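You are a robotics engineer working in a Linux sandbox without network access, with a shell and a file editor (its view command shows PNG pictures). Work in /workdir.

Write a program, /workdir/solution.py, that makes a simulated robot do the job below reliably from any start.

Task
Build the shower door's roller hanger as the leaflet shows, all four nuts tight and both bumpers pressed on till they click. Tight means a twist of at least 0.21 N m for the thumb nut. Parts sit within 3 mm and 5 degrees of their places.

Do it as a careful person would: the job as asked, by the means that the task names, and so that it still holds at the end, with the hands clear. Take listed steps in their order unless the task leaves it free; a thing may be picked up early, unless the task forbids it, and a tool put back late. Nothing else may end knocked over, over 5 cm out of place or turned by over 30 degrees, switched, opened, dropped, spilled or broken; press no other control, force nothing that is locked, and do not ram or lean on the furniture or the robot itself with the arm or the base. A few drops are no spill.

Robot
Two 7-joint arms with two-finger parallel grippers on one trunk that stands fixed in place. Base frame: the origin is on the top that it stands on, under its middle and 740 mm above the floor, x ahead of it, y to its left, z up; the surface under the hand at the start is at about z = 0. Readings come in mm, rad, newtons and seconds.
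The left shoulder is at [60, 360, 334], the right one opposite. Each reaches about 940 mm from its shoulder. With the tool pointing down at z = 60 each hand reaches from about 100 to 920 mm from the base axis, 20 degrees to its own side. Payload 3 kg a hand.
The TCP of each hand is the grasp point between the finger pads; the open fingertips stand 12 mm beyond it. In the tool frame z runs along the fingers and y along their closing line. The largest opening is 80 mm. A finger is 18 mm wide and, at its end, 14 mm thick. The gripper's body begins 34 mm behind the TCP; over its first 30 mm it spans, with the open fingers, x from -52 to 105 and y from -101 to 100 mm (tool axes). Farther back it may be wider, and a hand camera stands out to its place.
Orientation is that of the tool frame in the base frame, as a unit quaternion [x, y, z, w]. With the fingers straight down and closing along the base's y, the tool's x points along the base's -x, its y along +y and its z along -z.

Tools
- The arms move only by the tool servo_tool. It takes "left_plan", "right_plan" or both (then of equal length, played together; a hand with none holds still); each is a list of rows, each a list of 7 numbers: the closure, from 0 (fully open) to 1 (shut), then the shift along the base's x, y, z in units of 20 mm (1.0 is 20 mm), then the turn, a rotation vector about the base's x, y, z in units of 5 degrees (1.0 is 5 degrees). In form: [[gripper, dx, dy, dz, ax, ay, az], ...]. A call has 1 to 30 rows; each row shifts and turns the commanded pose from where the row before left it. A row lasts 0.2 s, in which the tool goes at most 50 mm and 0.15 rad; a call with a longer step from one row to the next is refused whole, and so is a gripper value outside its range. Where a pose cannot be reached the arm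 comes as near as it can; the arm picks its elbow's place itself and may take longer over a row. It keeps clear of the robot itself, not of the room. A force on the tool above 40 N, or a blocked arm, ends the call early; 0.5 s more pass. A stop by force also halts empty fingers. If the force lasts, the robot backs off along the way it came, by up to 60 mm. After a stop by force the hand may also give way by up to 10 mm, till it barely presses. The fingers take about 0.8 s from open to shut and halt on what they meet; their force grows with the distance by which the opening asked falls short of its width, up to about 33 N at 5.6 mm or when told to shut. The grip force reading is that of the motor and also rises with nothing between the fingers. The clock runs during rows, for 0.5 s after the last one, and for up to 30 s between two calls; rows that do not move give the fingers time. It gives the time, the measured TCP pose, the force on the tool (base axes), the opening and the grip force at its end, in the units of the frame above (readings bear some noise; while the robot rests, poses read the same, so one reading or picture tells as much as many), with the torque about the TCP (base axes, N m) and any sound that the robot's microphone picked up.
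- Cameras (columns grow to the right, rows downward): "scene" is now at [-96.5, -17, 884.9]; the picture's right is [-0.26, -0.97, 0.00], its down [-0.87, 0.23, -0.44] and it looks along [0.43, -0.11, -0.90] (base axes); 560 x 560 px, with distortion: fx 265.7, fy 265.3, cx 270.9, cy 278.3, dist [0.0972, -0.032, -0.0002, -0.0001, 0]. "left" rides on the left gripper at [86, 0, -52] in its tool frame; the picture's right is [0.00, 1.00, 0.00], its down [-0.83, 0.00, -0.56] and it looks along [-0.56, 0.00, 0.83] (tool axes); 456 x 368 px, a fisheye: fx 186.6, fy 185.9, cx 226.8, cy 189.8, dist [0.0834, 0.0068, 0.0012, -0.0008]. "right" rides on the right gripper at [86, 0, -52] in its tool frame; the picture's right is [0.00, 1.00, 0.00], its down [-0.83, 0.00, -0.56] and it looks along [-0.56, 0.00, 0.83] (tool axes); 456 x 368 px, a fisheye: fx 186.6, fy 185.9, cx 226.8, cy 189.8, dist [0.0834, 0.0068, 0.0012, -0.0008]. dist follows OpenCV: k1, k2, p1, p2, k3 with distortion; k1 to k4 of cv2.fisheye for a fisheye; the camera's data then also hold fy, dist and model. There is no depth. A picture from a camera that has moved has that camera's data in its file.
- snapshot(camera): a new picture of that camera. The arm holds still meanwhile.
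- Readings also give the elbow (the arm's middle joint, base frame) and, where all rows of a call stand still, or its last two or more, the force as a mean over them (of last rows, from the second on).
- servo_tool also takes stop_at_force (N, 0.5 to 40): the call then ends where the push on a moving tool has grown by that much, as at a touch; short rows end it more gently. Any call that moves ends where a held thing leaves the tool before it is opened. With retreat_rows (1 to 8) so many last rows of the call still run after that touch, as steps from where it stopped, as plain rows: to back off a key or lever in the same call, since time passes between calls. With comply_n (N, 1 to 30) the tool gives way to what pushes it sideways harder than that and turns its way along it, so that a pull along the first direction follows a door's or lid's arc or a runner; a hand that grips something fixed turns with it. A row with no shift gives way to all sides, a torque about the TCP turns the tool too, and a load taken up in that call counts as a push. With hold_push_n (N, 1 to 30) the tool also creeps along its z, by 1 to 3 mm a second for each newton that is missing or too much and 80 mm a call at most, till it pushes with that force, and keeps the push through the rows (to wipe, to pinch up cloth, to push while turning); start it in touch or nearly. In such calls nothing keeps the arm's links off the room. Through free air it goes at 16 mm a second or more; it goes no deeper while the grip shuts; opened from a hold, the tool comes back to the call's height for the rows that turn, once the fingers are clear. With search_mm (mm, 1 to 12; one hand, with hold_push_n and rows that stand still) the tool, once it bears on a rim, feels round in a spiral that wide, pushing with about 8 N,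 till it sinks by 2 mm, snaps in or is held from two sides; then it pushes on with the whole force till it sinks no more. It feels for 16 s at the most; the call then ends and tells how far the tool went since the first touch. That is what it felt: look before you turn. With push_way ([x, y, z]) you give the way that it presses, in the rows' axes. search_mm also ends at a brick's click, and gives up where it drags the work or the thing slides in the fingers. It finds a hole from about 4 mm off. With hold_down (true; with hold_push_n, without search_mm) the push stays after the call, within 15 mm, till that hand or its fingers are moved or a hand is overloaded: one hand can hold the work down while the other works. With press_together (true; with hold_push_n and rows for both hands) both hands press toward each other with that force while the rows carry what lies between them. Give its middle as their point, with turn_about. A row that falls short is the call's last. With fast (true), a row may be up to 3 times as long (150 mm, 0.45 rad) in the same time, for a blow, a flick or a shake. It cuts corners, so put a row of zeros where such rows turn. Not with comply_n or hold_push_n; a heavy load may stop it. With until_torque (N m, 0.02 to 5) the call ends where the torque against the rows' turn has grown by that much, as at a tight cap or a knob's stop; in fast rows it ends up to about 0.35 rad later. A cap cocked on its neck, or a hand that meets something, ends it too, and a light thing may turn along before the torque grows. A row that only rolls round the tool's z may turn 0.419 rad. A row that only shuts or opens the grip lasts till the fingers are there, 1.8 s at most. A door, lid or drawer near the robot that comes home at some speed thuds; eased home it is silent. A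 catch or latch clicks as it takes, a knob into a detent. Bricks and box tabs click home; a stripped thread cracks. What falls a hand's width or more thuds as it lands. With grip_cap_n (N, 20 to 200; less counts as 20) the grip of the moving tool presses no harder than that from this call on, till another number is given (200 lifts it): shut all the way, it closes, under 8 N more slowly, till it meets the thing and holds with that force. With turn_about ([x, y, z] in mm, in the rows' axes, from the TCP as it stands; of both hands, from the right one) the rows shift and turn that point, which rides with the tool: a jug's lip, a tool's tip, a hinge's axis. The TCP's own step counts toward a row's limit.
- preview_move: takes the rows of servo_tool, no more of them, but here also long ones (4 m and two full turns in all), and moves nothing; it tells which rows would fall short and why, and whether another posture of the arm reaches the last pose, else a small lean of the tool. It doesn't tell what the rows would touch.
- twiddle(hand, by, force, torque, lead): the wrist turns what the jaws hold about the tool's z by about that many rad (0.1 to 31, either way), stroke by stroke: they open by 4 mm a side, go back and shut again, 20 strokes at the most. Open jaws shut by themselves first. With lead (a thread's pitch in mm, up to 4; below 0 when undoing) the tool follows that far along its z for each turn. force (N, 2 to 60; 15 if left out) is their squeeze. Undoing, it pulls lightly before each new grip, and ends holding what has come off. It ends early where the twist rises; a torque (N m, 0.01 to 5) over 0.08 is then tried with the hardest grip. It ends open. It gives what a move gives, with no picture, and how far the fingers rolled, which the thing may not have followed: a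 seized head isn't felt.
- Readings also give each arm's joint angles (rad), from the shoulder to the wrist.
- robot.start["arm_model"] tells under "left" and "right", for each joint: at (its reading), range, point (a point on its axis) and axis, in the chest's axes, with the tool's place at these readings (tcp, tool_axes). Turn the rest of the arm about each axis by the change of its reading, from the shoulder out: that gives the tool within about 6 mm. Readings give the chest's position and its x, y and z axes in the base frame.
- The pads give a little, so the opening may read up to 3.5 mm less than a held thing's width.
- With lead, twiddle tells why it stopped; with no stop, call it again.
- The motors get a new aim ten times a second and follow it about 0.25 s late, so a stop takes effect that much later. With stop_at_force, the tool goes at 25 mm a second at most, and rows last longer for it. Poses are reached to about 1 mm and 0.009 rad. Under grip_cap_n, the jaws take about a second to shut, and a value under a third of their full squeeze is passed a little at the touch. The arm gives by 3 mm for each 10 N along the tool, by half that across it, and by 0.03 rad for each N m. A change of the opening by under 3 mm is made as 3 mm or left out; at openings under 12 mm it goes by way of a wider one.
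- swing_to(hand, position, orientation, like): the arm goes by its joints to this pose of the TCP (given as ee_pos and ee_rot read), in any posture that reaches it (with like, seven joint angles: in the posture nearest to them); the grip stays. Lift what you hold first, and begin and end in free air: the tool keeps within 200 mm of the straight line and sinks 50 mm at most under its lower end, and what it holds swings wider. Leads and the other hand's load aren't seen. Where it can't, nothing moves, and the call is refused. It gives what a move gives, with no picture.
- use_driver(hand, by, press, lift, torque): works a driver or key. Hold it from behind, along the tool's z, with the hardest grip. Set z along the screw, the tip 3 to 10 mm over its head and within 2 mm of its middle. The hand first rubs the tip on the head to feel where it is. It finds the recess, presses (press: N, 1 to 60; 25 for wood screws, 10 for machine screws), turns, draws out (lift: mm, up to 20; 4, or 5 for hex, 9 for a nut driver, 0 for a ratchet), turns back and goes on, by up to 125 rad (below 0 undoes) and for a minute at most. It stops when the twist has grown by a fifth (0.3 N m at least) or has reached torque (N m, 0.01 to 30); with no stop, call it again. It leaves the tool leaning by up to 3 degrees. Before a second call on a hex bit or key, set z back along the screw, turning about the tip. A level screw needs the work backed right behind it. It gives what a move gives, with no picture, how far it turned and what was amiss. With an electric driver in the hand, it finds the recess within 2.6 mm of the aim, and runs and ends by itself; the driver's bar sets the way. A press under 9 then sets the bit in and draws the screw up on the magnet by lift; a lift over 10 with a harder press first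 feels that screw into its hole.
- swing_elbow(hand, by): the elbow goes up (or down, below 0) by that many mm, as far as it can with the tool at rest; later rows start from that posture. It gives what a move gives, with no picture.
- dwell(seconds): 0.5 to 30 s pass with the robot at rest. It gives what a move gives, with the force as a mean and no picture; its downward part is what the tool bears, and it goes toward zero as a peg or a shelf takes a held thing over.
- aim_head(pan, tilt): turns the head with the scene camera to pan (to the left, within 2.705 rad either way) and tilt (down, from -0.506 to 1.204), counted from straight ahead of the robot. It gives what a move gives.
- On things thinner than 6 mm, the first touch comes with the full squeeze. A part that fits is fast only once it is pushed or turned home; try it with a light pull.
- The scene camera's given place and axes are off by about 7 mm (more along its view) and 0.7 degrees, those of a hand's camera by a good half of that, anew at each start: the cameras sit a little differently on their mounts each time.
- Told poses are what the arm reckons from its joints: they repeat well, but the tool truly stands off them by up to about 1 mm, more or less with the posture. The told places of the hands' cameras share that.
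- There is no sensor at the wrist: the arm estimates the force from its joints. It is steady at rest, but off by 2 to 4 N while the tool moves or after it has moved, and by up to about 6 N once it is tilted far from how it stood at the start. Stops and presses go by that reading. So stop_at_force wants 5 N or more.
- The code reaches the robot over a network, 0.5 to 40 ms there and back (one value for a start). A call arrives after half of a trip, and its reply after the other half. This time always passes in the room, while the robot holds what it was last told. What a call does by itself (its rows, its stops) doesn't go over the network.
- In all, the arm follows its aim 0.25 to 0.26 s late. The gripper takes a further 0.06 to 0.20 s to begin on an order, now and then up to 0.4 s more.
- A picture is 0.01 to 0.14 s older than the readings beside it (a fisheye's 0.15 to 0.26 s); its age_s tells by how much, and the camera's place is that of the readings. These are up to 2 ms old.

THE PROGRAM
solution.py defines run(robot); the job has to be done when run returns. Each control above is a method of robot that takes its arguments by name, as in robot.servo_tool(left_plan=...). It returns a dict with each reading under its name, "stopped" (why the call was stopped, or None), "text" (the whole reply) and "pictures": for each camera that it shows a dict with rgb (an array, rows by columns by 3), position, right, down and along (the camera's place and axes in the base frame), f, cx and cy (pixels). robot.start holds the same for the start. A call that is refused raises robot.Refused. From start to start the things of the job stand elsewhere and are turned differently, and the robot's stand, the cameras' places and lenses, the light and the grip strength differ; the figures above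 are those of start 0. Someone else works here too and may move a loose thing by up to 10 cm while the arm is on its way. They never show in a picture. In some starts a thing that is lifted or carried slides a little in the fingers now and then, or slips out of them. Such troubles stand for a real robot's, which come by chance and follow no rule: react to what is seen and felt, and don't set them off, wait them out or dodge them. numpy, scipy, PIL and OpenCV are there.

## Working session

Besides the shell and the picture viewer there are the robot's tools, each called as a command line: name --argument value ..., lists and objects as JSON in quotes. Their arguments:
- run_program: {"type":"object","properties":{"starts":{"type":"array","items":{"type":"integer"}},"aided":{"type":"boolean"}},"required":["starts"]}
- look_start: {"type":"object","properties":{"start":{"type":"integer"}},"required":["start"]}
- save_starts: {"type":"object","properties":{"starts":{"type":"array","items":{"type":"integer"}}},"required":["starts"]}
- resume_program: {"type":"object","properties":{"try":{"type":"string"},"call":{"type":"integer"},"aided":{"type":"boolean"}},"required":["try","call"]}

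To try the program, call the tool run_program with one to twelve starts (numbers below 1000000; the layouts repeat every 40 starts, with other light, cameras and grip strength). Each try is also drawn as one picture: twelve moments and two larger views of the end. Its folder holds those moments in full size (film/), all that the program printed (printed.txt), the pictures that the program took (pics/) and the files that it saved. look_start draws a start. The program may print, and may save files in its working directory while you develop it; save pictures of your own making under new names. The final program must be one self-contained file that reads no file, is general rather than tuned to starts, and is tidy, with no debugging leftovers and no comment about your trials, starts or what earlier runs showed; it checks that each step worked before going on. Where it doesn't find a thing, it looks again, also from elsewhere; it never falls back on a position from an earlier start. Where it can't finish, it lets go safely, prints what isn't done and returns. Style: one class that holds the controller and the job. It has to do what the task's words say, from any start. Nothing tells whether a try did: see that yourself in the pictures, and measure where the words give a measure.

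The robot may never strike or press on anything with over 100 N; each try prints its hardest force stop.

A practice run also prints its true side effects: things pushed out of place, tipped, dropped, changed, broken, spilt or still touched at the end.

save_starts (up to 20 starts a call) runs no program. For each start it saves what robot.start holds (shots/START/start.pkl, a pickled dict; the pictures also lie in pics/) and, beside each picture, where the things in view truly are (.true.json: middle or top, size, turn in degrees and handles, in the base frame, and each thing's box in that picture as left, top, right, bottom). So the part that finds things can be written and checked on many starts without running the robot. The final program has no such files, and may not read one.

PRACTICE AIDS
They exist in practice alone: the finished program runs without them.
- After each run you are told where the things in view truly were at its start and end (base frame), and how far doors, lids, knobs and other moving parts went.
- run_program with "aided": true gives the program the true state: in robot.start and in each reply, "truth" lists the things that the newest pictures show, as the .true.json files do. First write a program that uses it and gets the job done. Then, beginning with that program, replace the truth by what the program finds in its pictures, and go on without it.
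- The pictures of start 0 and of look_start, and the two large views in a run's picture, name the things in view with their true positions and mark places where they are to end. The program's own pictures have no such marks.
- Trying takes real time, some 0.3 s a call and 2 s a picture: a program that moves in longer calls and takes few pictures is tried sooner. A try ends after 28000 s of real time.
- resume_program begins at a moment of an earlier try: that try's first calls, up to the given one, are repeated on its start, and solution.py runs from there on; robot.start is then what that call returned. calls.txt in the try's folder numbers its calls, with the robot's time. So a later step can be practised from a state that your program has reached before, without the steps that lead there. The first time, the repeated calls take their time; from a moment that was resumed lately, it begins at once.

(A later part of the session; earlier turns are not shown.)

run_program --starts '[1,4,22,26,38,2,24,25,6,8,9,10]' --aided true

```text
start 1: the program ran to its end; ended at 1225 s after 784 calls; force stops 0; side effects: none; picture: runs/023_start1/film.png
truly, at the start (base frame, mm): gasket strip middle [277.0, -218.0, 14.0], turned -86.0 degrees; clamp bar middle [347.0, -212.0, 15.0], turned -86.0 degrees; axle bush middle [381.0, 536.0, 10.0], turned 113.0 degrees; door roller middle [197.0, 212.0, 8.0], turned 1.0 degrees; thick washer middle [406.0, 398.0, 21.0], turned -74.0 degrees; pane sleeve middle [307.0, 261.0, 5.0], turned 124.0 degrees; axle bush middle [279.0, 410.0, 10.0], turned 114.0 degrees; door roller middle [513.0, 346.0, 8.0], turned -92.0 degrees; thick washer middle [423.0, 341.0, 21.0], turned -74.0 degrees; pane sleeve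 middle [478.0, 279.0, 5.0], turned -61.0 degrees; thumb nut middle [446.0, 122.0, 6.0], turned 148.0 degrees; thumb nut middle [191.0, -217.0, 6.0], turned 135.0 degrees; end bumper middle [196.0, -114.0, 9.0], turned -146.0 degrees; thumb nut middle [197.0, 24.0, 6.0], turned 92.0 degrees; thumb nut middle [484.0, 17.0, 6.0], turned -157.0 degrees; end bumper middle [68.0, -87.0, 9.0], turned -79.0 degrees
truly, at the end (base frame, mm): gasket strip middle [297.0, 103.0, 10.0], turned -91.0 degrees; clamp bar middle [297.0, 103.0, 25.0], turned -91.0 degrees; door roller middle [355.0, 31.0, 19.0], turned -15.0 degrees; thick washer middle [355.0, 32.0, 30.0], turned 180.0 degrees; pane sleeve middle [296.0, 58.0, 17.0], turned 153.0 degrees; door roller middle [357.0, 171.0, 19.0], turned -93.0 degrees; thumb nut middle [357.0, 171.0, 39.0], turned 133.0 degrees; thumb nut middle [296.0, 57.0, 34.0], turned 112.0 degrees; end bumper middle [295.0, -1.0, 19.0], turned 133.0 degrees; thumb nut middle [298.0, 147.0, 34.0], turned -45.0 degrees; thumb nut middle [355.0, 31.0, 39.0], turned -162.0 degrees; end bumper middle [299.0, 205.0, 19.0], turned 156.0 degrees
The roller hanger is built.
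t 1225.4 calls 784 previews 71 looks 80 cpu 70

start 4: the program ran to its end; ended at 1200 s after 786 calls; force stops 0; side effects: none; picture: runs/023_start4/film.png
truly, at the start (base frame, mm): gasket strip middle [337.0, -242.0, 14.0], turned -80.0 degrees; clamp bar middle [406.0, -230.0, 15.0], turned -80.0 degrees; door roller middle [225.0, 243.0, 8.0], turned 54.0 degrees; thick washer middle [351.0, 372.0, 21.0], turned -125.0 degrees; pane sleeve middle [363.0, 438.0, 5.0], turned -137.0 degrees; axle bush middle [403.0, 114.0, 10.0], turned 95.0 degrees; door roller middle [14.0, 144.0, 8.0], turned 116.0 degrees; thick washer middle [317.0, 323.0, 21.0], turned -125.0 degrees; pane sleeve middle [289.0, 432.0, 5.0], turned -30.0 degrees; thumb nut middle [194.0, -116.0, 6.0], turned 81.0 degrees; thumb nut middle [106.0, -73.0, 6.0], turned 153.0 degrees; end bumper middle [325.0, -101.0, 9.0], turned -76.0 degrees; thumb nut middle [164.0, 78.0, 6.0], turned -84.0 degrees; thumb nut middle [493.0, -203.0, 6.0], turned 1.0 degrees; end bumper middle [160.0, 19.0, 9.0], turned -49.0 degrees; leaflet middle [582.0, 95.0, 133.0], turned -92.0 degrees
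truly, at the end (base frame, mm): gasket strip middle [247.0, 49.0, 10.0], turned -92.0 degrees; clamp bar middle [247.0, 50.0, 25.0], turned -92.0 degrees; door roller middle [307.0, 118.0, 19.0], turned 112.0 degrees; thick washer middle [302.0, -23.0, 30.0], turned -128.0 degrees; door roller middle [302.0, -22.0, 19.0], turned 129.0 degrees; thick washer middle [308.0, 117.0, 30.0], turned -67.0 degrees; thumb nut middle [302.0, -22.0, 39.0], turned -1.0 degrees; thumb nut middle [244.0, 5.0, 34.0], turned 122.0 degrees; end bumper middle [250.0, 153.0, 19.0], turned -80.0 degrees; thumb nut middle [248.0, 95.0, 34.0], turned -21.0 degrees; thumb nut middle [308.0, 117.0, 39.0], turned 54.0 degrees; end bumper middle [242.0, -53.0, 19.0], turned -38.0 degrees
The roller hanger is built.
t 1200.1 calls 786 previews 76 looks 82 cpu 61

start 22: the program ran to its end; ended at 2195 s after 1148 calls; force stops 0; side effects: none; picture: runs/023_start22/film.png
truly, at the start (base frame, mm): gasket strip middle [98.0, -182.0, 14.0], turned -130.0 degrees; clamp bar middle [152.0, -227.0, 15.0], turned -130.0 degrees; axle bush middle [612.0, 268.0, 10.0], turned 26.0 degrees; door roller middle [505.0, 149.0, 8.0], turned -68.0 degrees; thick washer middle [438.0, 52.0, 21.0], turned -127.0 degrees; pane sleeve middle [454.0, 331.0, 5.0], turned 65.0 degrees; axle bush middle [182.0, 165.0, 10.0], turned -111.0 degrees; door roller middle [323.0, 138.0, 8.0], turned 118.0 degrees; thick washer middle [402.0, 4.0, 21.0], turned -127.0 degrees; pane sleeve middle [271.0, 365.0, 5.0], turned 144.0 degrees; thumb nut middle [6.0, -188.0, 6.0], turned -13.0 degrees; thumb nut middle [-12.0, -95.0, 6.0], turned -12.0 degrees; end bumper middle [29.0, -141.0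, 9.0], turned 83.0 degrees; thumb nut middle [288.0, -76.0, 6.0], turned -129.0 degrees; thumb nut middle [-112.0, 60.0, 6.0], turned -105.0 degrees; end bumper middle [11.0, 142.0, 9.0], turned -126.0 degrees
truly, at the end (base frame, mm): gasket strip middle [174.0, 37.0, 10.0], turned -136.0 degrees; clamp bar middle [176.0, 38.0, 25.0], turned -136.0 degrees; door roller middle [266.0, 44.0, 19.0], turned -84.0 degrees; door roller middle [166.0, -54.0, 19.0], turned 162.0 degrees; thumb nut middle [207.0, 69.0, 34.0], turned -56.0 degrees; thumb nut middle [160.0, 160.0, 6.0], turned -29.0 degrees; end bumper middle [29.0, -141.0, 9.0], turned 83.0 degrees; thumb nut middle [266.0, 44.0, 39.0], turned -151.0 degrees; thumb nut middle [166.0, -54.0, 39.0], turned 84.0 degrees; end bumper middle [11.0, 142.0, 9.0], turned -126.0 degrees
Trouble: it found no way there; nothing moved.
Trouble: the clamp bar has tipped between the fingers.
Trouble: it found no way there; nothing moved.
Trouble: it found no way there; nothing moved.
Trouble: it found no way there; nothing moved.
Trouble: it found no way there; nothing moved.
Trouble: it found no way there; nothing moved.
Trouble: it found no way there; nothing moved.
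Trouble: it found no way there; nothing moved.
Trouble: it found no way there; nothing moved.
Trouble: it found no way there; nothing moved.
Trouble: it found no way there; nothing moved.
Giving up: a step failed again and again. Not done: right nut (clamp studs), left bumper, right bumper.
t 2195.3 calls 1148 previews 121 looks 100 cpu 784

start 26: the program ran to its end; ended at 1335 s after 879 calls; force stops 0; side effects: none; picture: runs/023_start26/film.png
truly, at the start (base frame, mm): gasket strip middle [401.0, -556.0, 14.0], turned -80.0 degrees; clamp bar middle [470.0, -544.0, 15.0], turned -80.0 degrees; axle bush middle [365.0, 43.0, 10.0], turned -20.0 degrees; door roller middle [184.0, 18.0, 8.0], turned 48.0 degrees; thick washer middle [352.0, -22.0, 21.0], turned -56.0 degrees; pane sleeve middle [89.0, -231.0, 5.0], turned 63.0 degrees; axle bush middle [424.0, 54.0, 10.0], turned 152.0 degrees; door roller middle [561.0, 28.0, 8.0], turned 99.0 degrees; thick washer middle [386.0, -71.0, 21.0], turned -56.0 degrees; pane sleeve middle [254.0, -14.0, 5.0], turned 45.0 degrees; thumb nut middle [461.0, -229.0, 6.0], turned 125.0 degrees; end bumper middle [342.0, -401.0, 9.0], turned 10.0 degrees; thumb nut middle [176.0, -294.0, 6.0], turned 165.0 degrees; thumb nut middle [284.0, -550.0, 6.0], turned -98.0 degrees; end bumper middle [198.0, -544.0, 9.0], turned 18.0 degrees; plate rest middle [436.0, -550.0, 6.0], turned -80.0 degrees
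truly, at the end (base frame, mm): gasket strip middle [295.0, -248.0, 10.0], turned 88.0 degrees; clamp bar middle [295.0, -248.0, 25.0], turned 88.0 degrees; door roller middle [353.0, -319.0, 19.0], turned 16.0 degrees; thick washer middle [353.0, -320.0, 30.0], turned -103.0 degrees; door roller middle [357.0, -180.0, 19.0], turned 22.0 degrees; thumb nut middle [357.0, -180.0, 39.0], turned 43.0 degrees; thumb nut middle [294.0, -293.0, 34.0], turned -138.0 degrees; end bumper middle [293.0, -351.0, 19.0], turned -136.0 degrees; thumb nut middle [297.0, -203.0, 34.0], turned 144.0 degrees; thumb nut middle [353.0, -320.0, 39.0], turned -118.0 degrees; end bumper middle [299.0, -145.0, 19.0], turned 165.0 degrees
The roller hanger is built.
t 1334.7 calls 879 previews 94 looks 94 cpu 61

start 38: the program ran to its end; ended at 1342 s after 890 calls; force stops 0; side effects: none; picture: runs/023_start38/film.png
truly, at the start (base frame, mm): gasket strip middle [370.0, -482.0, 14.0], turned -76.0 degrees; clamp bar middle [437.0, -465.0, 15.0], turned -76.0 degrees; axle bush middle [481.0, -250.0, 10.0], turned -65.0 degrees; door roller middle [110.0, -239.0, 8.0], turned -169.0 degrees; thick washer middle [517.0, 35.0, 21.0], turned -111.0 degrees; pane sleeve middle [295.0, 210.0, 5.0], turned 135.0 degrees; axle bush middle [325.0, -68.0, 10.0], turned -38.0 degrees; door roller middle [363.0, 80.0, 8.0], turned -142.0 degrees; thick washer middle [495.0, -21.0, 21.0], turned -111.0 degrees; pane sleeve middle [199.0, -68.0, 5.0], turned -107.0 degrees; thumb nut middle [508.0, -374.0, 6.0], turned 42.0 degrees; thumb nut middle [295.0, -454.0, 6.0], turned 75.0 degrees; end bumper middle [196.0, -525.0, 9.0], turned -73.0 degrees; thumb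 nut middle [364.0, -610.0, 6.0], turned 58.0 degrees; thumb nut middle [210.0, -404.0, 6.0], turned 100.0 degrees; end bumper middle [156.0, -672.0, 9.0], turned 137.0 degrees
truly, at the end (base frame, mm): gasket strip middle [298.0, -247.0, 10.0], turned -91.0 degrees; clamp bar middle [298.0, -248.0, 25.0], turned -91.0 degrees; door roller middle [357.0, -318.0, 19.0], turned 131.0 degrees; door roller middle [358.0, -178.0, 19.0], turned 143.0 degrees; thick washer middle [356.0, -319.0, 30.0], turned -97.0 degrees; thumb nut middle [356.0, -319.0, 39.0], turned 10.0 degrees; thumb nut middle [298.0, -203.0, 34.0], turned 38.0 degrees; end bumper middle [299.0, -145.0, 19.0], turned 178.0 degrees; thumb nut middle [357.0, -179.0, 39.0], turned 101.0 degrees; thumb nut middle [297.0, -293.0, 34.0], turned -75.0 degrees; end bumper middle [297.0, -351.0, 19.0], turned -40.0 degrees
The roller hanger is built.
t 1342.5 calls 890 previews 89 looks 99 cpu 65

start 2: the program ran to its end; ended at 1293 s after 831 calls; force stops 0; side effects: none; picture: runs/023_start2/film.png
truly, at the start (base frame, mm): gasket strip middle [326.0, -278.0, 14.0], turned -77.0 degrees; clamp bar middle [395.0, -262.0, 15.0], turned -77.0 degrees; axle bush middle [236.0, 424.0, 10.0], turned 21.0 degrees; door roller middle [424.0, 232.0, 8.0], turned 129.0 degrees; thick washer middle [360.0, 364.0, 21.0], turned -53.0 degrees; pane sleeve middle [92.0, 208.0, 5.0], turned 115.0 degrees; axle bush middle [311.0, 454.0, 10.0], turned -43.0 degrees; door roller middle [153.0, 130.0, 8.0], turned 79.0 degrees; thick washer middle [397.0, 316.0, 21.0], turned -53.0 degrees; thumb nut middle [167.0, -123.0, 6.0], turned -59.0 degrees; thumb nut middle [319.0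, -128.0, 6.0], turned 107.0 degrees; end bumper middle [198.0, -252.0, 9.0], turned 143.0 degrees; thumb nut middle [430.0, -121.0, 6.0], turned 176.0 degrees; thumb nut middle [455.0, 48.0, 6.0], turned -35.0 degrees; end bumper middle [222.0, -180.0, 9.0], turned 19.0 degrees; leaflet middle [621.0, 127.0, 133.0], turned -88.0 degrees
truly, at the end (base frame, mm): gasket strip middle [297.0, 51.0, 10.0], turned -91.0 degrees; clamp bar middle [297.0, 52.0, 25.0], turned -91.0 degrees; door roller middle [354.0, -20.0, 19.0], turned 97.0 degrees; door roller middle [358.0, 120.0, 19.0], turned 123.0 degrees; thumb nut middle [296.0, 6.0, 34.0], turned -175.0 degrees; thumb nut middle [298.0, 96.0, 34.0], turned -40.0 degrees; end bumper middle [294.0, -52.0, 19.0], turned 17.0 degrees; thumb nut middle [358.0, 120.0, 39.0], turned 117.0 degrees; thumb nut middle [354.0, -20.0, 39.0], turned 26.0 degrees; end bumper middle [300.0, 154.0, 19.0], turned -45.0 degrees
Trouble: the washer slipped out of the fingers.
Trouble: the bumper slipped out of the fingers.
Trouble: the fingers do not get down round the bumper.
The roller hanger is built.
t 1293.2 calls 831 previews 90 looks 90 cpu 79

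start 24: the program ran to its end; ended at 1262 s after 831 calls; force stops 0; side effects: none; picture: runs/023_start24/film.png
truly, at the start (base frame, mm): gasket strip middle [324.0, -311.0, 14.0], turned -76.0 degrees; clamp bar middle [391.0, -294.0, 15.0], turned -76.0 degrees; axle bush middle [202.0, 259.0, 10.0], turned 178.0 degrees; door roller middle [407.0, 303.0, 8.0], turned 28.0 degrees; thick washer middle [403.0, 221.0, 21.0], turned -103.0 degrees; pane sleeve middle [438.0, -21.0, 5.0], turned -163.0 degrees; axle bush middle [433.0, 404.0, 10.0], turned -126.0 degrees; door roller middle [40.0, 188.0, 8.0], turned 10.0 degrees; thick washer middle [389.0, 163.0, 21.0], turned -103.0 degrees; pane sleeve middle [455.0, 108.0, 5.0], turned -172.0 degrees; thumb nut middle [239.0, 21.0, 6.0], turned -173.0 degrees; thumb nut middle [200.0, -359.0, 6.0], turned 92.0 degrees; end bumper middle [200.0, -128.0, 9.0], turned 103.0 degrees; thumb nut middle [185.0, -26.0, 6.0], turned 13.0 degrees; thumb nut middle [263.0, -456.0, 6.0], turned 64.0 degrees; end bumper middle [128.0, -211.0, 9.0], turned 175.0 degrees
truly, at the end (base frame, mm): gasket strip middle [296.0, -48.0, 10.0], turned -91.0 degrees; clamp bar middle [297.0, -47.0, 25.0], turned -91.0 degrees; door roller middle [357.0, 22.0, 19.0], turned 102.0 degrees; thick washer middle [354.0, -119.0, 30.0], turned -30.0 degrees; door roller middle [354.0, -118.0, 19.0], turned 24.0 degrees; thick washer middle [357.0, 21.0, 30.0], turned -105.0 degrees; thumb nut middle [357.0, 21.0, 39.0], turned 166.0 degrees; thumb nut middle [296.0, -93.0, 34.0], turned 23.0 degrees; end bumper middle [299.0, 55.0, 19.0], turned 179.0 degrees; thumb nut middle [354.0, -119.0, 39.0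], turned 24.0 degrees; thumb nut middle [298.0, -3.0, 34.0], turned 26.0 degrees; end bumper middle [295.0, -151.0, 19.0], turned -132.0 degrees
The roller hanger is built.
t 1261.5 calls 831 previews 76 looks 84 cpu 72

start 25: the program ran to its end; ended at 1227 s after 821 calls; force stops 0; side effects: none; picture: runs/023_start25/film.png
truly, at the start (base frame, mm): gasket strip middle [417.0, -273.0, 14.0], turned -94.0 degrees; clamp bar middle [487.0, -277.0, 15.0], turned -94.0 degrees; axle bush middle [176.0, -23.0, 10.0], turned 168.0 degrees; door roller middle [391.0, 392.0, 8.0], turned 58.0 degrees; thick washer middle [462.0, 275.0, 21.0], turned -76.0 degrees; pane sleeve middle [306.0, 157.0, 5.0], turned 67.0 degrees; axle bush middle [469.0, -95.0, 10.0], turned 34.0 degrees; door roller middle [473.0, 73.0, 8.0], turned 9.0 degrees; thick washer middle [476.0, 217.0, 21.0], turned -76.0 degrees; pane sleeve middle [335.0, 201.0, 5.0], turned 99.0 degrees; thumb nut middle [258.0, -178.0, 6.0], turned 171.0 degrees; thumb nut middle [370.0, -163.0, 6.0], turned 55.0 degrees; end bumper middle [312.0, -322.0, 9.0], turned 151.0 degrees; thumb nut middle [223.0, -110.0, 6.0], turned -40.0 degrees; thumb nut middle [226.0, 28.0, 6.0], turned 111.0 degrees; end bumper middle [202.0, -208.0, 9.0], turned 174.0 degrees
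truly, at the end (base frame, mm): gasket strip middle [296.0, 3.0, 10.0], turned -90.0 degrees; clamp bar middle [295.0, 3.0, 25.0], turned -90.0 degrees; door roller middle [353.0, -67.0, 19.0], turned 73.0 degrees; thick washer middle [354.0, -68.0, 30.0], turned 179.0 degrees; door roller middle [354.0, 73.0, 19.0], turned 10.0 degrees; thick washer middle [355.0, 72.0, 30.0], turned -91.0 degrees; thumb nut middle [354.0, -68.0, 39.0], turned 99.0 degrees; thumb nut middle [295.0, -43.0, 34.0], turned -41.0 degrees; end bumper middle [295.0, -101.0, 19.0], turned -157.0 degrees; thumb nut middle [355.0, 72.0, 39.0], turned -54.0 degrees; thumb nut middle [296.0, 47.0, 34.0], turned 133.0 degrees; end bumper middle [296.0, 105.0, 19.0], turned -75.0 degrees
Trouble: the roller slipped out of the fingers.
Trouble: the washer slipped out of the fingers.
The roller hanger is built.
t 1227.4 calls 821 previews 70 looks 82 cpu 68

start 6: the program ran to its end; ended at 1099 s after 700 calls; force stops 0; side effects: none; picture: runs/023_start6/film.png
truly, at the start (base frame, mm): gasket strip middle [391.0, -214.0, 14.0], turned -110.0 degrees; clamp bar middle [457.0, -238.0, 15.0], turned -110.0 degrees; axle bush middle [308.0, 298.0, 10.0], turned 125.0 degrees; door roller middle [334.0, 492.0, 8.0], turned -124.0 degrees; thick washer middle [480.0, 299.0, 21.0], turned -55.0 degrees; pane sleeve middle [259.0, 213.0, 5.0], turned -125.0 degrees; axle bush middle [517.0, 418.0, 10.0], turned 9.0 degrees; door roller middle [205.0, 232.0, 8.0], turned 88.0 degrees; thick washer middle [515.0, 250.0, 21.0], turned -55.0 degrees; pane sleeve middle [356.0, 232.0, 5.0], turned 149.0 degrees; thumb nut middle [450.0, 120.0, 6.0], turned -108.0 degrees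; thumb nut middle [444.0, -65.0, 6.0], turned -25.0 degrees; end bumper middle [241.0, -129.0, 9.0], turned 94.0 degrees; thumb nut middle [260.0, -273.0, 6.0], turned -14.0 degrees; thumb nut middle [203.0, 77.0, 6.0], turned 180.0 degrees; end bumper middle [212.0, -278.0, 9.0], turned 79.0 degrees
truly, at the end (base frame, mm): gasket strip middle [297.0, 54.0, 10.0], turned -91.0 degrees; clamp bar middle [297.0, 53.0, 25.0], turned -91.0 degrees; door roller middle [354.0, -18.0, 19.0], turned -124.0 degrees; thick washer middle [356.0, 122.0, 30.0], turned -87.0 degrees; door roller middle [356.0, 122.0, 19.0], turned 131.0 degrees; thick washer middle [354.0, -18.0, 30.0], turned 3.0 degrees; thumb nut middle [356.0, 122.0, 39.0], turned 22.0 degrees; thumb nut middle [354.0, -18.0, 39.0], turned -72.0 degrees; end bumper middle [298.0, 156.0, 19.0], turned 178.0 degrees; thumb nut middle [296.0, 8.0, 34.0], turned -21.0 degrees; thumb nut middle [297.0, 98.0, 34.0], turned -128.0 degrees; end bumper middle [295.0, -50.0, 19.0], turned 31.0 degrees
The roller hanger is built.
t 1099.2 calls 700 previews 66 looks 74 cpu 59

start 8: the program ran to its end; ended at 1210 s after 777 calls; force stops 0; side effects: none; picture: runs/023_start8/film.png
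truly, at the start (base frame, mm): gasket strip middle [339.0, -68.0, 14.0], turned -102.0 degrees; clamp bar middle [407.0, -83.0, 15.0], turned -102.0 degrees; axle bush middle [463.0, 206.0, 10.0], turned -115.0 degrees; door roller middle [255.0, 394.0, 8.0], turned -80.0 degrees; thick washer middle [492.0, 435.0, 21.0], turned -82.0 degrees; pane sleeve middle [428.0, 537.0, 5.0], turned -172.0 degrees; axle bush middle [482.0, 117.0, 10.0], turned -33.0 degrees; door roller middle [303.0, 473.0, 8.0], turned 34.0 degrees; thick washer middle [500.0, 376.0, 21.0], turned -82.0 degrees; pane sleeve middle [163.0, 200.0, 5.0], turned 24.0 degrees; thumb nut middle [146.0, -149.0, 6.0], turned 103.0 degrees; thumb nut middle [415.0, -250.0, 6.0], turned 94.0 degrees; end bumper middle [219.0, -80.0, 9.0], turned 20.0 degrees; thumb nut middle [452.0, 66.0, 6.0], turned 11.0 degrees; thumb nut middle [54.0, -195.0, 6.0], turned -59.0 degrees; end bumper middle [508.0, -43.0, 9.0], turned 151.0 degrees
truly, at the end (base frame, mm): gasket strip middle [295.0, 151.0, 10.0], turned -91.0 degrees; clamp bar middle [296.0, 151.0, 25.0], turned -91.0 degrees; door roller middle [356.0, 220.0, 19.0], turned -50.0 degrees; thick washer middle [355.0, 220.0, 30.0], turned -83.0 degrees; door roller middle [353.0, 80.0, 19.0], turned 3.0 degrees; thick washer middle [353.0, 80.0, 30.0], turned -67.0 degrees; thumb nut middle [296.0, 196.0, 34.0], turned 153.0 degrees; thumb nut middle [353.0, 80.0, 39.0], turned 22.0 degrees; end bumper middle [298.0, 254.0, 19.0], turned -6.0 degrees; thumb nut middle [356.0, 220.0, 39.0], turned -8.0 degrees; thumb nut middle [295.0, 106.0, 34.0], turned -127.0 degrees; end bumper middle [294.0, 48.0, 19.0], turned -174.0 degrees
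The roller hanger is built.
t 1209.9 calls 777 previews 75 looks 85 cpu 79

start 9: the program ran to its end; ended at 1155 s after 788 calls; force stops 0; side effects: none; picture: runs/023_start9/film.png
truly, at the start (base frame, mm): gasket strip middle [391.0, -254.0, 14.0], turned -76.0 degrees; clamp bar middle [459.0, -238.0, 15.0], turned -76.0 degrees; axle bush middle [280.0, 355.0, 10.0], turned -45.0 degrees; door roller middle [450.0, 19.0, 8.0], turned 151.0 degrees; thick washer middle [445.0, 309.0, 21.0], turned -101.0 degrees; axle bush middle [417.0, 176.0, 10.0], turned 58.0 degrees; door roller middle [260.0, 232.0, 8.0], turned 62.0 degrees; thick washer middle [433.0, 250.0, 21.0], turned -101.0 degrees; pane sleeve middle [458.0, 170.0, 5.0], turned 5.0 degrees; thumb nut middle [450.0, -105.0, 6.0], turned 39.0 degrees; thumb nut middle [313.0, -272.0, 6.0], turned 103.0 degrees; end bumper middle [149.0, -142.0, 9.0], turned -51.0 degrees; thumb nut middle [187.0, 130.0, 6.0], turned -33.0 degrees; thumb nut middle [558.0, -230.0, 6.0], turned 84.0 degrees; end bumper middle [521.0, -146.0, 9.0], turned -10.0 degrees; leaflet middle [664.0, 62.0, 133.0], turned -92.0 degrees
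truly, at the end (base frame, mm): gasket strip middle [295.0, 52.0, 10.0], turned -92.0 degrees; clamp bar middle [295.0, 52.0, 25.0], turned -92.0 degrees; door roller middle [356.0, 119.0, 19.0], turned 105.0 degrees; thick washer middle [352.0, -20.0, 30.0], turned -149.0 degrees; door roller middle [353.0, -20.0, 19.0], turned 60.0 degrees; thick washer middle [357.0, 119.0, 30.0], turned -29.0 degrees; thumb nut middle [352.0, -20.0, 39.0], turned 55.0 degrees; thumb nut middle [294.0, 7.0, 34.0], turned -161.0 degrees; end bumper middle [299.0, 155.0, 19.0], turned -25.0 degrees; thumb nut middle [357.0, 119.0, 39.0], turned 12.0 degrees; thumb nut middle [297.0, 97.0, 34.0], turned 136.0 degrees; end bumper middle [292.0, -51.0, 19.0], turned -119.0 degrees
Trouble: the bush slipped out of the fingers.
Trouble: the roller slipped out of the fingers.
Trouble: the nut slipped out of the fingers.
The roller hanger is built.
t 1154.6 calls 788 previews 73 looks 85 cpu 72

start 10: the program ran to its end; ended at 1249 s after 825 calls; force stops 0; side effects: none; picture: runs/023_start10/film.png
truly, at the start (base frame, mm): gasket strip middle [424.0, -251.0, 14.0], turned -96.0 degrees; clamp bar middle [494.0, -258.0, 15.0], turned -96.0 degrees; axle bush middle [302.0, 339.0, 10.0], turned -166.0 degrees; door roller middle [278.0, 482.0, 8.0], turned -23.0 degrees; thick washer middle [483.0, 209.0, 21.0], turned -71.0 degrees; pane sleeve middle [227.0, 381.0, 5.0], turned -58.0 degrees; axle bush middle [425.0, 61.0, 10.0], turned 63.0 degrees; door roller middle [198.0, 21.0, 8.0], turned -51.0 degrees; thick washer middle [503.0, 152.0, 21.0], turned -71.0 degrees; pane sleeve middle [373.0, 251.0, 5.0], turned 129.0 degrees; thumb nut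 middle [202.0, -151.0, 6.0], turned -170.0 degrees; thumb nut middle [141.0, -59.0, 6.0], turned -99.0 degrees; end bumper middle [268.0, -334.0, 9.0], turned -65.0 degrees; thumb nut middle [274.0, -133.0, 6.0], turned 92.0 degrees; thumb nut middle [220.0, -276.0, 6.0], turned -114.0 degrees; end bumper middle [453.0, 15.0, 9.0], turned -168.0 degrees
truly, at the end (base frame, mm): gasket strip middle [296.0, 50.0, 10.0], turned -93.0 degrees; clamp bar middle [297.0, 51.0, 25.0], turned -93.0 degrees; door roller middle [352.0, -21.0, 19.0], turned -55.0 degrees; thick washer middle [359.0, 118.0, 30.0], turned -89.0 degrees; door roller middle [359.0, 118.0, 19.0], turned -9.0 degrees; thick washer middle [352.0, -22.0, 30.0], turned -89.0 degrees; thumb nut middle [352.0, -22.0, 39.0], turned 123.0 degrees; thumb nut middle [299.0, 96.0, 34.0], turned -111.0 degrees; end bumper middle [302.0, 154.0, 19.0], turned 106.0 degrees; thumb nut middle [359.0, 118.0, 39.0], turned 73.0 degrees; thumb nut middle [295.0, 6.0, 34.0], turned 175.0 degrees; end bumper middle [292.0, -52.0, 19.0], turned -140.0 degrees
Trouble: the bush slipped out of the fingers.
The roller hanger is built.
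t 1248.9 calls 825 previews 79 looks 93 cpu 83
```

```bash
cd /workdir && cp -r src tmp/src_023 && grep -n "REFUSED\|=====\|MISHAP\|STOPPED servo\|swing" runs/023_start22/log.txt | grep -v twiddle | cut -c1-200 | head -90
```

```text
9:77 #39 swing_to left [56.9, 389.1, 659.1] None
16:138 #89 ===== left bush (axle stud)
22:157 #110 swing_elbow right [167.9, -233.9, 615.1] None
27:172 #123 ===== right bush (axle stud)
35:212 #153 ===== left roller (axle stud)
43:239 #175 ===== right roller (axle stud)
51:281 #212 ===== left washer (axle stud)
59:312 #238 ===== right washer (axle stud)
67:337 #262 ===== left nut (axle stud)
86:445 #324 ===== right nut (axle stud)
87:457 #328 swing_to left [59.9, 390.0, 659.2] None
112:544 #387 REFUSED swing_to it found no way there; nothing moved
113:545 #388 ===== right nut (axle stud)
114:565 #393 swing_to left [58.1, 389.9, 659.1] None
132:688 #457 ===== gasket (clamp studs)
143:730 #494 ===== left sleeve (clamp studs)
151:759 #518 ===== right sleeve (clamp studs)
153:773 #528 swing_elbow right [189.9, -161.0, 558.0] None
172:844 #602 ===== clamp bar (clamp studs)
178:875 #623 MISHAP the clamp bar has tipped between the fingers
179:876 #624 ===== clamp bar (clamp studs)
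191:914 #656 ===== left nut (clamp studs)
192:922 #660 swing_to left [58.0, 390.1, 658.8] None
208:997 #731 swing_elbow right [153.9, -201.0, 603.0] None
221:1118 #831 ===== right nut (clamp studs)
226:1124 #837 swing_elbow right [27.2, -498.0, 628.0] None
228:1126 #839 swing_elbow right [32.1, -490.0, 631.9] None
236:1213 #866 swing_to left [56.9, 390.0, 659.1] None
244:1320 #890 swing_to left [57.0, 389.9, 659.2] None
252:1402 #916 swing_to left [56.8, 388.9, 658.9] None
266:1506 #943 REFUSED swing_to it found no way there; nothing moved
267:1507 #945 ===== right nut (clamp studs)
269:1521 #949 swing_to left [57.0, 389.0, 659.0] None
277:1610 #973 swing_to left [57.0, 389.7, 659.0] None
280:1707 #987 swing_to left [57.0, 390.1, 659.0] None
295:1893 #1040 swing_to left [57.1, 390.0, 659.1] None
304:1993 #1065 swing_elbow right [-0.1, -502.0, 621.9] None
306:1995 #1067 swing_elbow right [-30.2, -509.0, 609.9] None
332:2044 #1100 REFUSED swing_to it found no way there; nothing moved
333:2045 #1101 ===== right nut (clamp studs)
335:2059 #1103 REFUSED swing_to it found no way there; nothing moved
336:2060 #1104 ===== right nut (clamp studs)
338:2072 #1106 REFUSED swing_to it found no way there; nothing moved
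339:2072 #1106 ===== right nut (clamp studs)
341:2084 #1108 REFUSED swing_to it found no way there; nothing moved
342:2084 #1108 ===== right nut (clamp studs)
344:2097 #1110 REFUSED swing_to it found no way there; nothing moved
345:2097 #1110 ===== right nut (clamp studs)
347:2110 #1112 REFUSED swing_to it found no way there; nothing moved
348:2110 #1112 ===== right nut (clamp studs)
350:2124 #1114 REFUSED swing_to it found no way there; nothing moved
351:2124 #1114 ===== right nut (clamp studs)
353:2137 #1116 REFUSED swing_to it found no way there; nothing moved
354:2137 #1116 ===== right nut (clamp studs)
356:2151 #1118 REFUSED swing_to it found no way there; nothing moved
358:2164 #1120 swing_to right [-11.0, -470.1, 633.0] None
```

View /workdir/runs/023_start22/film.png

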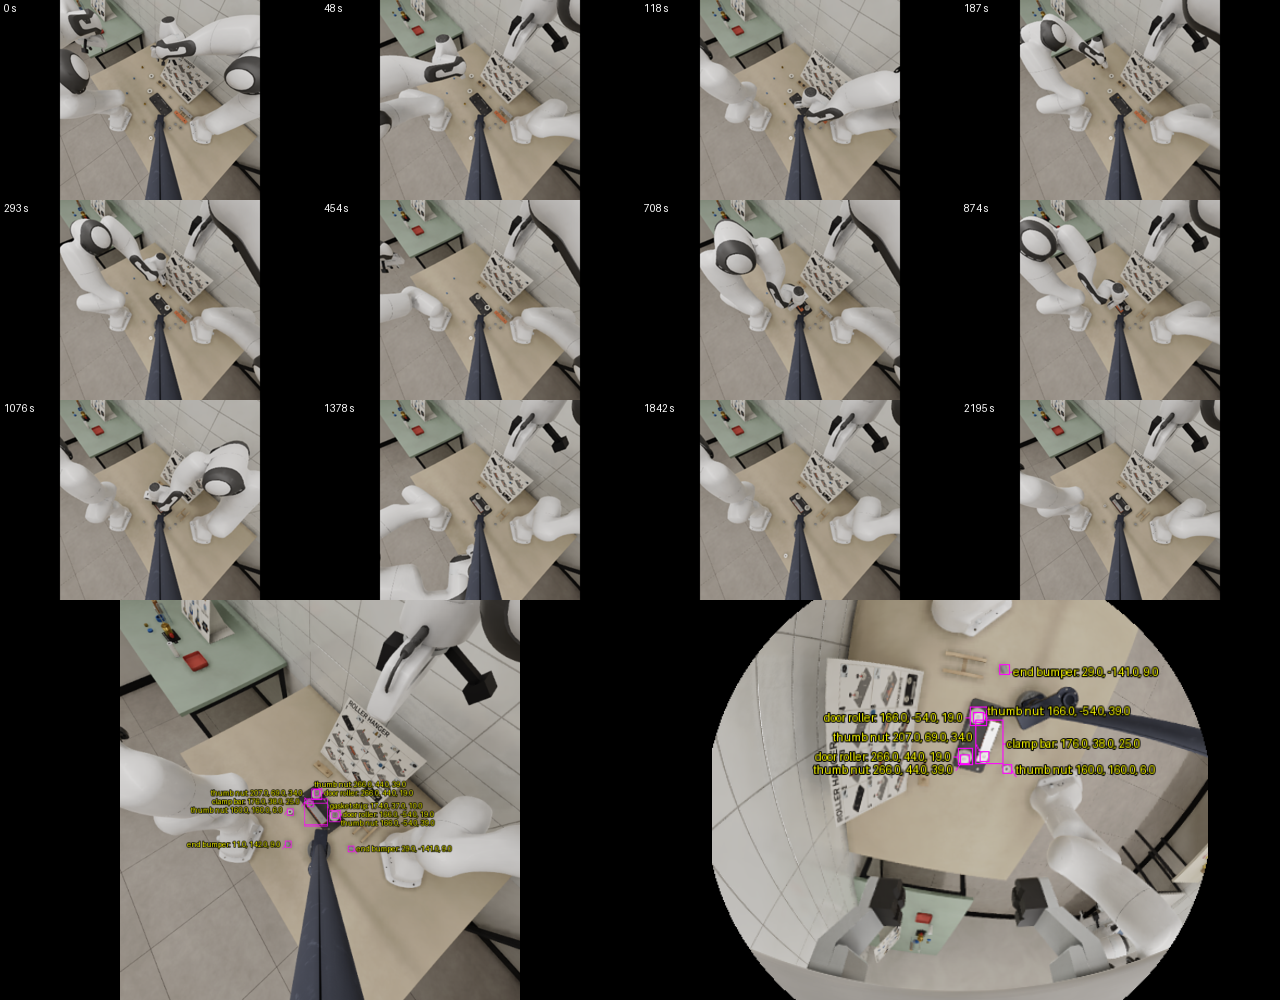

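```bash
cd /workdir && sed -n '86,115p;172,180p;221,334p' runs/023_start22/log.txt | cut -c1-230
```

```text
445 #324 ===== right nut (axle stud)
457 #328 swing_to left [59.9, 390.0, 659.2] None
486 #334   v36 map [-89. -24. 112.] gas1 cla1 rol0 was0 bus0 sle2 nut2 bum2 cpu 0.25
486 #335   preview left_ left hand would fall short: row 5, 6, 7, 8, 9, 10, 11 (row 5: the arm would meet the robot's body; short by 12.0 mm and 0.192 rad; another posture of the arm reaches the 
491 #339   v37 map [-77.  80. 218.] gas1 cla1 rol0 was0 bus0 sle2 nut3 bum2 cpu 0.86
496 #343   v38 map [-88. -25. 111.] gas1 cla1 rol0 was0 bus0 sle2 nut2 bum2 cpu 0.24
496 #344   preview left_ left hand would fall short: row 5, 6, 7, 8, 9, 10, 11, 12 (row 5: the arm would meet the robot's body; short by 8.0 mm and 0.157 rad; another posture of the arm reaches t
500 #348   v39 map [-76.  80. 219.] gas1 cla1 rol0 was0 bus0 sle2 nut3 bum2 cpu 0.71
504 #352   v40 map [-89. -24. 111.] gas1 cla1 rol0 was0 bus0 sle2 nut2 bum2 cpu 0.24
504 #353   preview left_ left hand would fall short: row 5, 6, 7, 8, 9, 10, 11, 12 (row 5: the arm would meet the robot's body; short by 7.0 mm and 0.14 rad; another posture of the arm reaches th
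508 #357   v41 map [-77.  79. 218.] gas1 cla1 rol0 was0 bus0 sle2 nut3 bum2 cpu 0.71
508 #358   preview left_ left hand would fall short: row 7, 8, 9, 10, 11, 12, 13, 14 (row 7: the arm would meet the robot's body; short by 6.0 mm and 0.14 rad; another posture of the arm reaches 
508 #359   preview left_ left hand would fall short: row 7, 8, 9, 10, 11, 12, 13, 14, 15, 16 (row 7: the arm would meet the robot's body; short by 2.0 mm and 0.087 rad; another posture of the arm
508 #360   preview left_ left hand would fall short: row 8, 9, 10, 11, 12, 13, 14, 15, 16, 17, 18, 19, 20 (row 8: the arm would meet the robot's body; short by 3.0 mm and 0.157 rad; another postu
513 #364   v42 map [-88. -24. 112.] gas1 cla1 rol0 was0 bus0 sle2 nut2 bum2 cpu 0.21
513 #365   preview left_ left hand would fall short: row 5, 6, 7, 8, 9, 10, 11, 12 (row 5: the arm would meet the robot's body; short by 8.0 mm and 0.175 rad; another posture of the arm reaches t
517 #369   v43 map [-77.  79. 218.] gas1 cla1 rol0 was0 bus0 sle2 nut3 bum2 cpu 0.6
525 #373   v44 map [-197.   81.  112.] gas1 cla1 rol0 was0 bus0 sle2 nut3 bum2 cpu 0.65
525 #373 seize left nut [-111.14   59.49    6.  ] axis [0. 0. 1.] score 0.58 yaw/lean [-15.   0.]
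531 #378   width 27.0 [0.36 0.   9.8 ]
533 #380   preview left_ left hand would fall short: row 4, 5, 6, 7, 8, 9, 10, 11, 12, 13, 14, 15, 16, 17, 18, 19, 20, 21, 22, 23, 24, 25, 26, 27, 28, 29, 30 (row 4: the arm would meet the robot'
533 #381   preview left_ left hand would fall short: row 3, 4, 5, 6, 7, 8, 9, 10, 11, 12, 13, 14, 15, 16, 17, 18, 19, 20, 21, 22, 23, 24, 25 (row 3: the arm would meet the robot's body; short by 
533 #382   preview left_ left hand would fall short: row 3, 4, 5, 6, 7, 8, 9, 10, 11, 12, 13, 14, 15, 16, 17, 18, 19, 20, 21, 22, 23, 24, 25 (row 3: the arm would meet the robot's body; short by 
533 #383   preview left_ left hand would fall short: row 3, 4, 5, 6, 7, 8, 9, 10, 11, 12, 13, 14, 15, 16, 17, 18, 19, 20, 21, 22, 23, 24, 25 (row 3: the arm would meet the robot's body; short by 
533 #384   preview left_ left hand would fall short: row 3, 4, 5, 6, 7, 8, 9, 10, 11, 12, 13, 14, 15, 16, 17, 18, 19, 20, 21, 22, 23, 24, 25 (row 3: the arm would meet the robot's body; short by 
533 #385   preview left_ left hand would fall short: row 3, 4, 5, 6, 7, 8, 9, 10, 11, 12, 13, 14, 15, 16, 17, 18, 19, 20, 21, 22, 23, 24, 25 (row 3: the arm would meet the robot's body; short by 
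544 #387 REFUSED swing_to it found no way there; nothing moved
545 #388 ===== right nut (axle stud)
565 #393 swing_to left [58.1, 389.9, 659.1] None
580 #398   v45 face_seat in hand: truth-belief (tool) [ 1.65 -0.53 -0.3 ] tilt 0
844 #602 ===== clamp bar (clamp studs)
862 #613   v59 map [ 209. -162.  118.] gas0 cla1 rol0 was0 bus0 sle0 nut2 bum2 cpu 0.84
862 #613 seize left clamp bar [ 152.36 -227.92   15.  ] axis [0. 0. 1.] score 0.56 yaw/lean [-130.34    0.  ]
869 #618   width 31.5 [-0.03 -0.    8.4 ]
875 #623   v60 face_seat in hand: truth-belief (tool) [ 0.28 -0.36  0.99] tilt 32
875 #623 hold 0.01 0.58
875 #623 MISHAP the clamp bar has tipped between the fingers
876 #624 ===== clamp bar (clamp studs)
876 #624 set_down
1118 #831 ===== right nut (clamp studs)
1118 #831   hands ['right'] 0.0
1122 #834   elbow right 90.2 101.67 [49.0, -415.9, 656.0]
1123 #835   elbow right 58.66 81.14 [30.0, -481.0, 636.1]
1124 #836   elbow right 48.16 80.3 [26.0, -498.9, 628.1]
1124 #837 swing_elbow right [27.2, -498.0, 628.0] None
1126 #838   elbow right 50.43 86.79 [31.9, -490.9, 632.1]
1126 #839 swing_elbow right [32.1, -490.0, 631.9] None
1173 #845   v72 map [ -28. -102.  145.] gas0 cla0 rol0 was0 bus0 sle0 nut1 bum2 cpu 0.65
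1173 #845 seize left nut [-11.8  -94.76   6.  ] axis [0. 0. 1.] score 0.82 yaw/lean [-150.   50.]
1181 #851   width 26.5 [-8.29  0.    6.76]
1182 #852 set_down
1187 #856   v73 set_down in hand: truth-belief (tool) [-0.05  0.44  0.1 ] tilt 0
1187 #856   v73 map [-224.  -71.  161.] gas0 cla0 rol0 was0 bus0 sle0 nut0 bum2 cpu 0.09
1193 #862   v74 map [-254.  -88.  144.] gas0 cla0 rol0 was0 bus0 sle0 nut1 bum2 cpu 0.26
1213 #866 swing_to left [56.9, 390.0, 659.1] None
1286 #871   v75 map [-197.   -5.  112.] gas0 cla0 rol0 was0 bus0 sle0 nut1 bum2 cpu 0.8
1286 #871 seize left nut [-240.53  -81.22    6.  ] axis [0. 0. 1.] score 0.58 yaw/lean [-120.    0.]
1292 #875   width 26.5 [ 0.19 -0.    9.8 ]
1293 #876 set_down
1298 #880   v76 set_down in hand: truth-belief (tool) [ 1.07 -0.57 -0.2 ] tilt 0
1298 #880   v76 map [-165.    3.  111.] gas0 cla0 rol0 was0 bus0 sle0 nut0 bum2 cpu 0.26
1304 #886   v77 map [-165.    5.  110.] gas0 cla0 rol0 was0 bus0 sle0 nut1 bum2 cpu 0.51
1320 #890 swing_to left [57.0, 389.9, 659.2] None
1367 #895   v78 map [-282.   33.  112.] gas0 cla0 rol0 was0 bus0 sle0 nut1 bum2 cpu 0.29
1367 #895 seize left nut [-238.33  -40.27    6.  ] axis [0. 0. 1.] score 0.59 yaw/lean [-60.   0.]
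1375 #901   width 26.5 [-0.9  0.   9.7]
1376 #902 set_down
1379 #906   v79 set_down in hand: truth-belief (tool) [ 1.27 -0.26  0.1 ] tilt 0
1379 #906   v79 map [-285.   75.  111.] gas0 cla0 rol0 was0 bus0 sle0 nut0 bum2 cpu 0.03
1385 #912   v80 map [-284.   75.  111.] gas0 cla0 rol0 was0 bus0 sle0 nut1 bum2 cpu 0.3
1402 #916 swing_to left [56.8, 388.9, 658.9] None
1474 #921   v81 map [-239.   87.  110.] gas0 cla0 rol0 was0 bus0 sle0 nut1 bum2 cpu 0.34
1474 #921 seize left nut [-239.62    0.01    6.  ] axis [0. 0. 1.] score 0.52 yaw/lean [-90.   0.]
1480 #924   width 26.5 [-0.71  0.   10.3 ]
1481 #925 set_down
1486 #929   v82 set_down in hand: truth-belief (tool) [ 0.9   0.33 -0.2 ] tilt 0
1486 #929   v82 map [-165.   85.  112.] gas0 cla0 rol0 was0 bus0 sle0 nut0 bum2 cpu 0.03
1491 #935   v83 map [-165.   85.  111.] gas0 cla0 rol0 was0 bus0 sle0 nut1 bum2 cpu 0.43
1491 #936   preview left_ left hand would fall short: row 4, 5, 6, 7, 8, 9, 10, 11, 12, 13, 14, 15, 16, 17, 18, 19, 20, 21, 22, 23, 24 (row 4: the arm would meet the robot's body; short by 72.0 mm
1491 #937   preview left_ left hand would fall short: row 4, 5, 6, 7, 8, 9, 10, 11, 12, 13, 14, 15, 16, 17, 18, 19, 20, 21, 22, 23, 24 (row 4: the arm would meet the robot's body; short by 72.0 mm
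1491 #938   preview left_ left hand would fall short: row 4, 5, 6, 7, 8, 9, 10, 11, 12, 13, 14, 15, 16, 17, 18, 19, 20, 21, 22, 23, 24 (row 4: the arm would meet the robot's body; short by 72.0 mm
1491 #939   preview left_ left hand would fall short: row 4, 5, 6, 7, 8, 9, 10, 11, 12, 13, 14, 15, 16, 17, 18, 19, 20, 21, 22, 23, 24 (row 4: the arm would meet the robot's body; short by 72.0 mm
1491 #940   preview left_ left hand would fall short: row 4, 5, 6, 7, 8, 9, 10, 11, 12, 13, 14, 15, 16, 17, 18, 19, 20, 21, 22, 23, 24 (row 4: the arm would meet the robot's body; short by 72.0 mm
1491 #941   preview left_ left hand would fall short: row 4, 5, 6, 7, 8, 9, 10, 11, 12, 13, 14, 15, 16, 17, 18, 19, 20, 21, 22, 23, 24 (row 4: the arm would meet the robot's body; short by 72.0 mm
1506 #943 REFUSED swing_to it found no way there; nothing moved
1507 #945 ===== right nut (clamp studs)
1507 #945   hands ['right'] 0.0
1521 #949 swing_to left [57.0, 389.0, 659.0] None
1568 #954   v84 map [-195.  115.  111.] gas0 cla0 rol0 was0 bus0 sle0 nut1 bum2 cpu 0.28
1568 #954 seize left nut [-239.31   39.85    6.  ] axis [0. 0. 1.] score 0.63 yaw/lean [-120.    0.]
1572 #957   width 26.5 [ 0.3  0.  10. ]
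1574 #958 set_down
1581 #962   v85 set_down in hand: truth-belief (tool) [0.5 0.1 0.4] tilt 0
1581 #962   v85 map [-238.  -46.  111.] gas0 cla0 rol0 was0 bus0 sle0 nut0 bum2 cpu 0.16
1587 #968   v86 map [-240.  -47.  111.] gas0 cla0 rol0 was0 bus0 sle0 nut1 bum2 cpu 0.58
1610 #973 swing_to left [57.0, 389.7, 659.0] None
1686 #979   v87 map [-241.  100.  131.] gas0 cla0 rol0 was0 bus0 sle0 nut0 bum2 cpu 0.47
1691 #983   v88 map [-77.  79. 218.] gas0 cla0 rol0 was0 bus0 sle0 nut1 bum2 cpu 0.42
1707 #987 swing_to left [57.0, 390.1, 659.0] None
1772 #992   v89 map [-150.   93.   89.] gas0 cla0 rol0 was0 bus0 sle0 nut1 bum2 cpu 2.1
1772 #992 seize left nut [-239.97   39.26    6.  ] axis [0. 0. 1.] score 0.57 yaw/lean [-150.  -12.]
1780 #998   width 26.5 [1.85 0.   9.01]
1782 #999 set_down
1787 #1003   v90 set_down in hand: truth-belief (tool) [ 0.16 -0.14 -0.03] tilt 1
1787 #1003   v90 map [-191.   -3.   91.] gas0 cla0 rol0 was0 bus0 sle0 nut0 bum2 cpu 0.49
1793 #1009   v91 map [-186.  -11.   90.] gas0 cla0 rol0 was0 bus0 sle0 nut1 bum2 cpu 0.42
1855 #1018   v92 map [-302.  141.  111.] gas0 cla0 rol0 was0 bus0 sle0 nut1 bum2 cpu 0.3
1855 #1018 seize left nut [-240.03   78.97    6.  ] axis [0. 0. 1.] score 0.57 yaw/lean [-45.   0.]
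1862 #1024   width 27.0 [-0.28  0.    9.9 ]
1864 #1025 set_down
1867 #1029   v93 set_down in hand: truth-belief (tool) [0.76 0.56 0.3 ] tilt 0
1867 #1029   v93 map [-245.  155.  111.] gas0 cla0 rol0 was0 bus0 sle0 nut0 bum2 cpu 0.03
1873 #1035   v94 map [-244.  155.  111.] gas0 cla0 rol0 was0 bus0 sle0 nut1 bum2 cpu 0.29
1893 #1040 swing_to left [57.1, 390.0, 659.1] None
1939 #1045   v95 map [-170.  133.  129.] gas0 cla0 rol0 was0 bus0 sle0 nut1 bum2 cpu 0.33
1939 #1045 seize left nut [-199.9    79.99    6.  ] axis [0. 0. 1.] score 0.65 yaw/lean [-120.   15.]
1943 #1048   width 27.0 [-1.98 -0.    9.61]
1945 #1049 set_down
1948 #1053   v96 set_down in hand: truth-belief (tool) [0.86 0.47 0.47] tilt 1
1948 #1053   v96 map [-140.   -5.  133.] gas0 cla0 rol0 was0 bus0 sle0 nut0 bum2 cpu 0.31
1955 #1059   v97 map [-151.  -11.  131.] gas0 cla0 rol0 was0 bus0 sle0 nut1 bum2 cpu 0.6
1993 #1064   elbow right 62.59 102.26 [-0.1, -502.0, 621.9]
1993 #1065 swing_elbow right [-0.1, -502.0, 621.9] None
1995 #1066   elbow right 77.27 124.84 [-31.0, -510.0, 610.1]
1995 #1067 swing_elbow right [-30.2, -509.0, 609.9] None
1997 #1068   elbow right 94.55 107.22 [-63.0, -506.0, 598.9]
1998 #1069   elbow right 85.16 97.81 [-97.0, -494.2, 586.9]
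1999 #1070   elbow right 81.74 94.6 [-126.1, -474.0, 576.9]
2000 #1071   elbow right 86.17 96.42 [-154.0, -445.0, 565.9]
2001 #1072   elbow right 96.7 100.11 [-175.9, -390.9, 558.1]
2002 #1073   elbow right 105.34 103.19 [-181.0, -383.1, 553.0]
2003 #1074   elbow right 102.41 103.38 [-172.1, -422.9, 554.9]
2004 #1075   elbow right 98.83 102.68 [-155.1, -459.0, 558.9]
2006 #1076   elbow right 102.02 105.4 [-131.0, -485.9, 566.9]
2007 #1077   elbow right 109.97 114.32 [-99.7, -508.9, 577.2]
2008 #1078   elbow right 97.19 105.39 [-69.1, -519.0, 588.1]
2009 #1079   elbow right 72.02 71.92 [-35.9, -524.0, 598.9]
2010 #1080   elbow right 54.1 46.12 [-5.0, -523.0, 608.9]
2011 #1081   elbow right 46.39 28.06 [16.0, -519.1, 616.0]
2012 #1082   elbow right 34.21 6.23 [39.1, -513.0, 622.0]
2014 #1083   elbow right 26.34 -7.83 [45.9, -501.9, 627.9]
2015 #1084   elbow right 47.81 22.41 [34.0, -465.8, 642.1]
2016 #1085   elbow right 68.06 66.97 [21.0, -439.1, 649.2]
2017 #1086   elbow right 41.13 38.38 [27.0, -476.1, 638.0]
2018 #1087   elbow right 42.99 41.44 [26.0, -473.0, 639.0]
2019 #1088   elbow right 91.82 91.02 [9.1, -413.2, 652.0]
2022 #1092   v98 map [-129.  -82.  104.] gas0 cla0 rol0 was0 bus0 sle0 nut1 bum2 cpu 0.49
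2022 #1092 seize right nut [-199.73  -39.37    6.  ] axis [0. 0. 1.] score 0.67 yaw/lean [150.   0.]
2026 #1095   width 27.0 [-0.07  0.    9.5 ]
2044 #1099   elbow right 66.89 50.39 [8.0, -455.0, 642.0]
2044 #1100 REFUSED swing_to it found no way there; nothing moved
2045 #1101 ===== right nut (clamp studs)
2045 #1101   hands ['right'] 0.0
```

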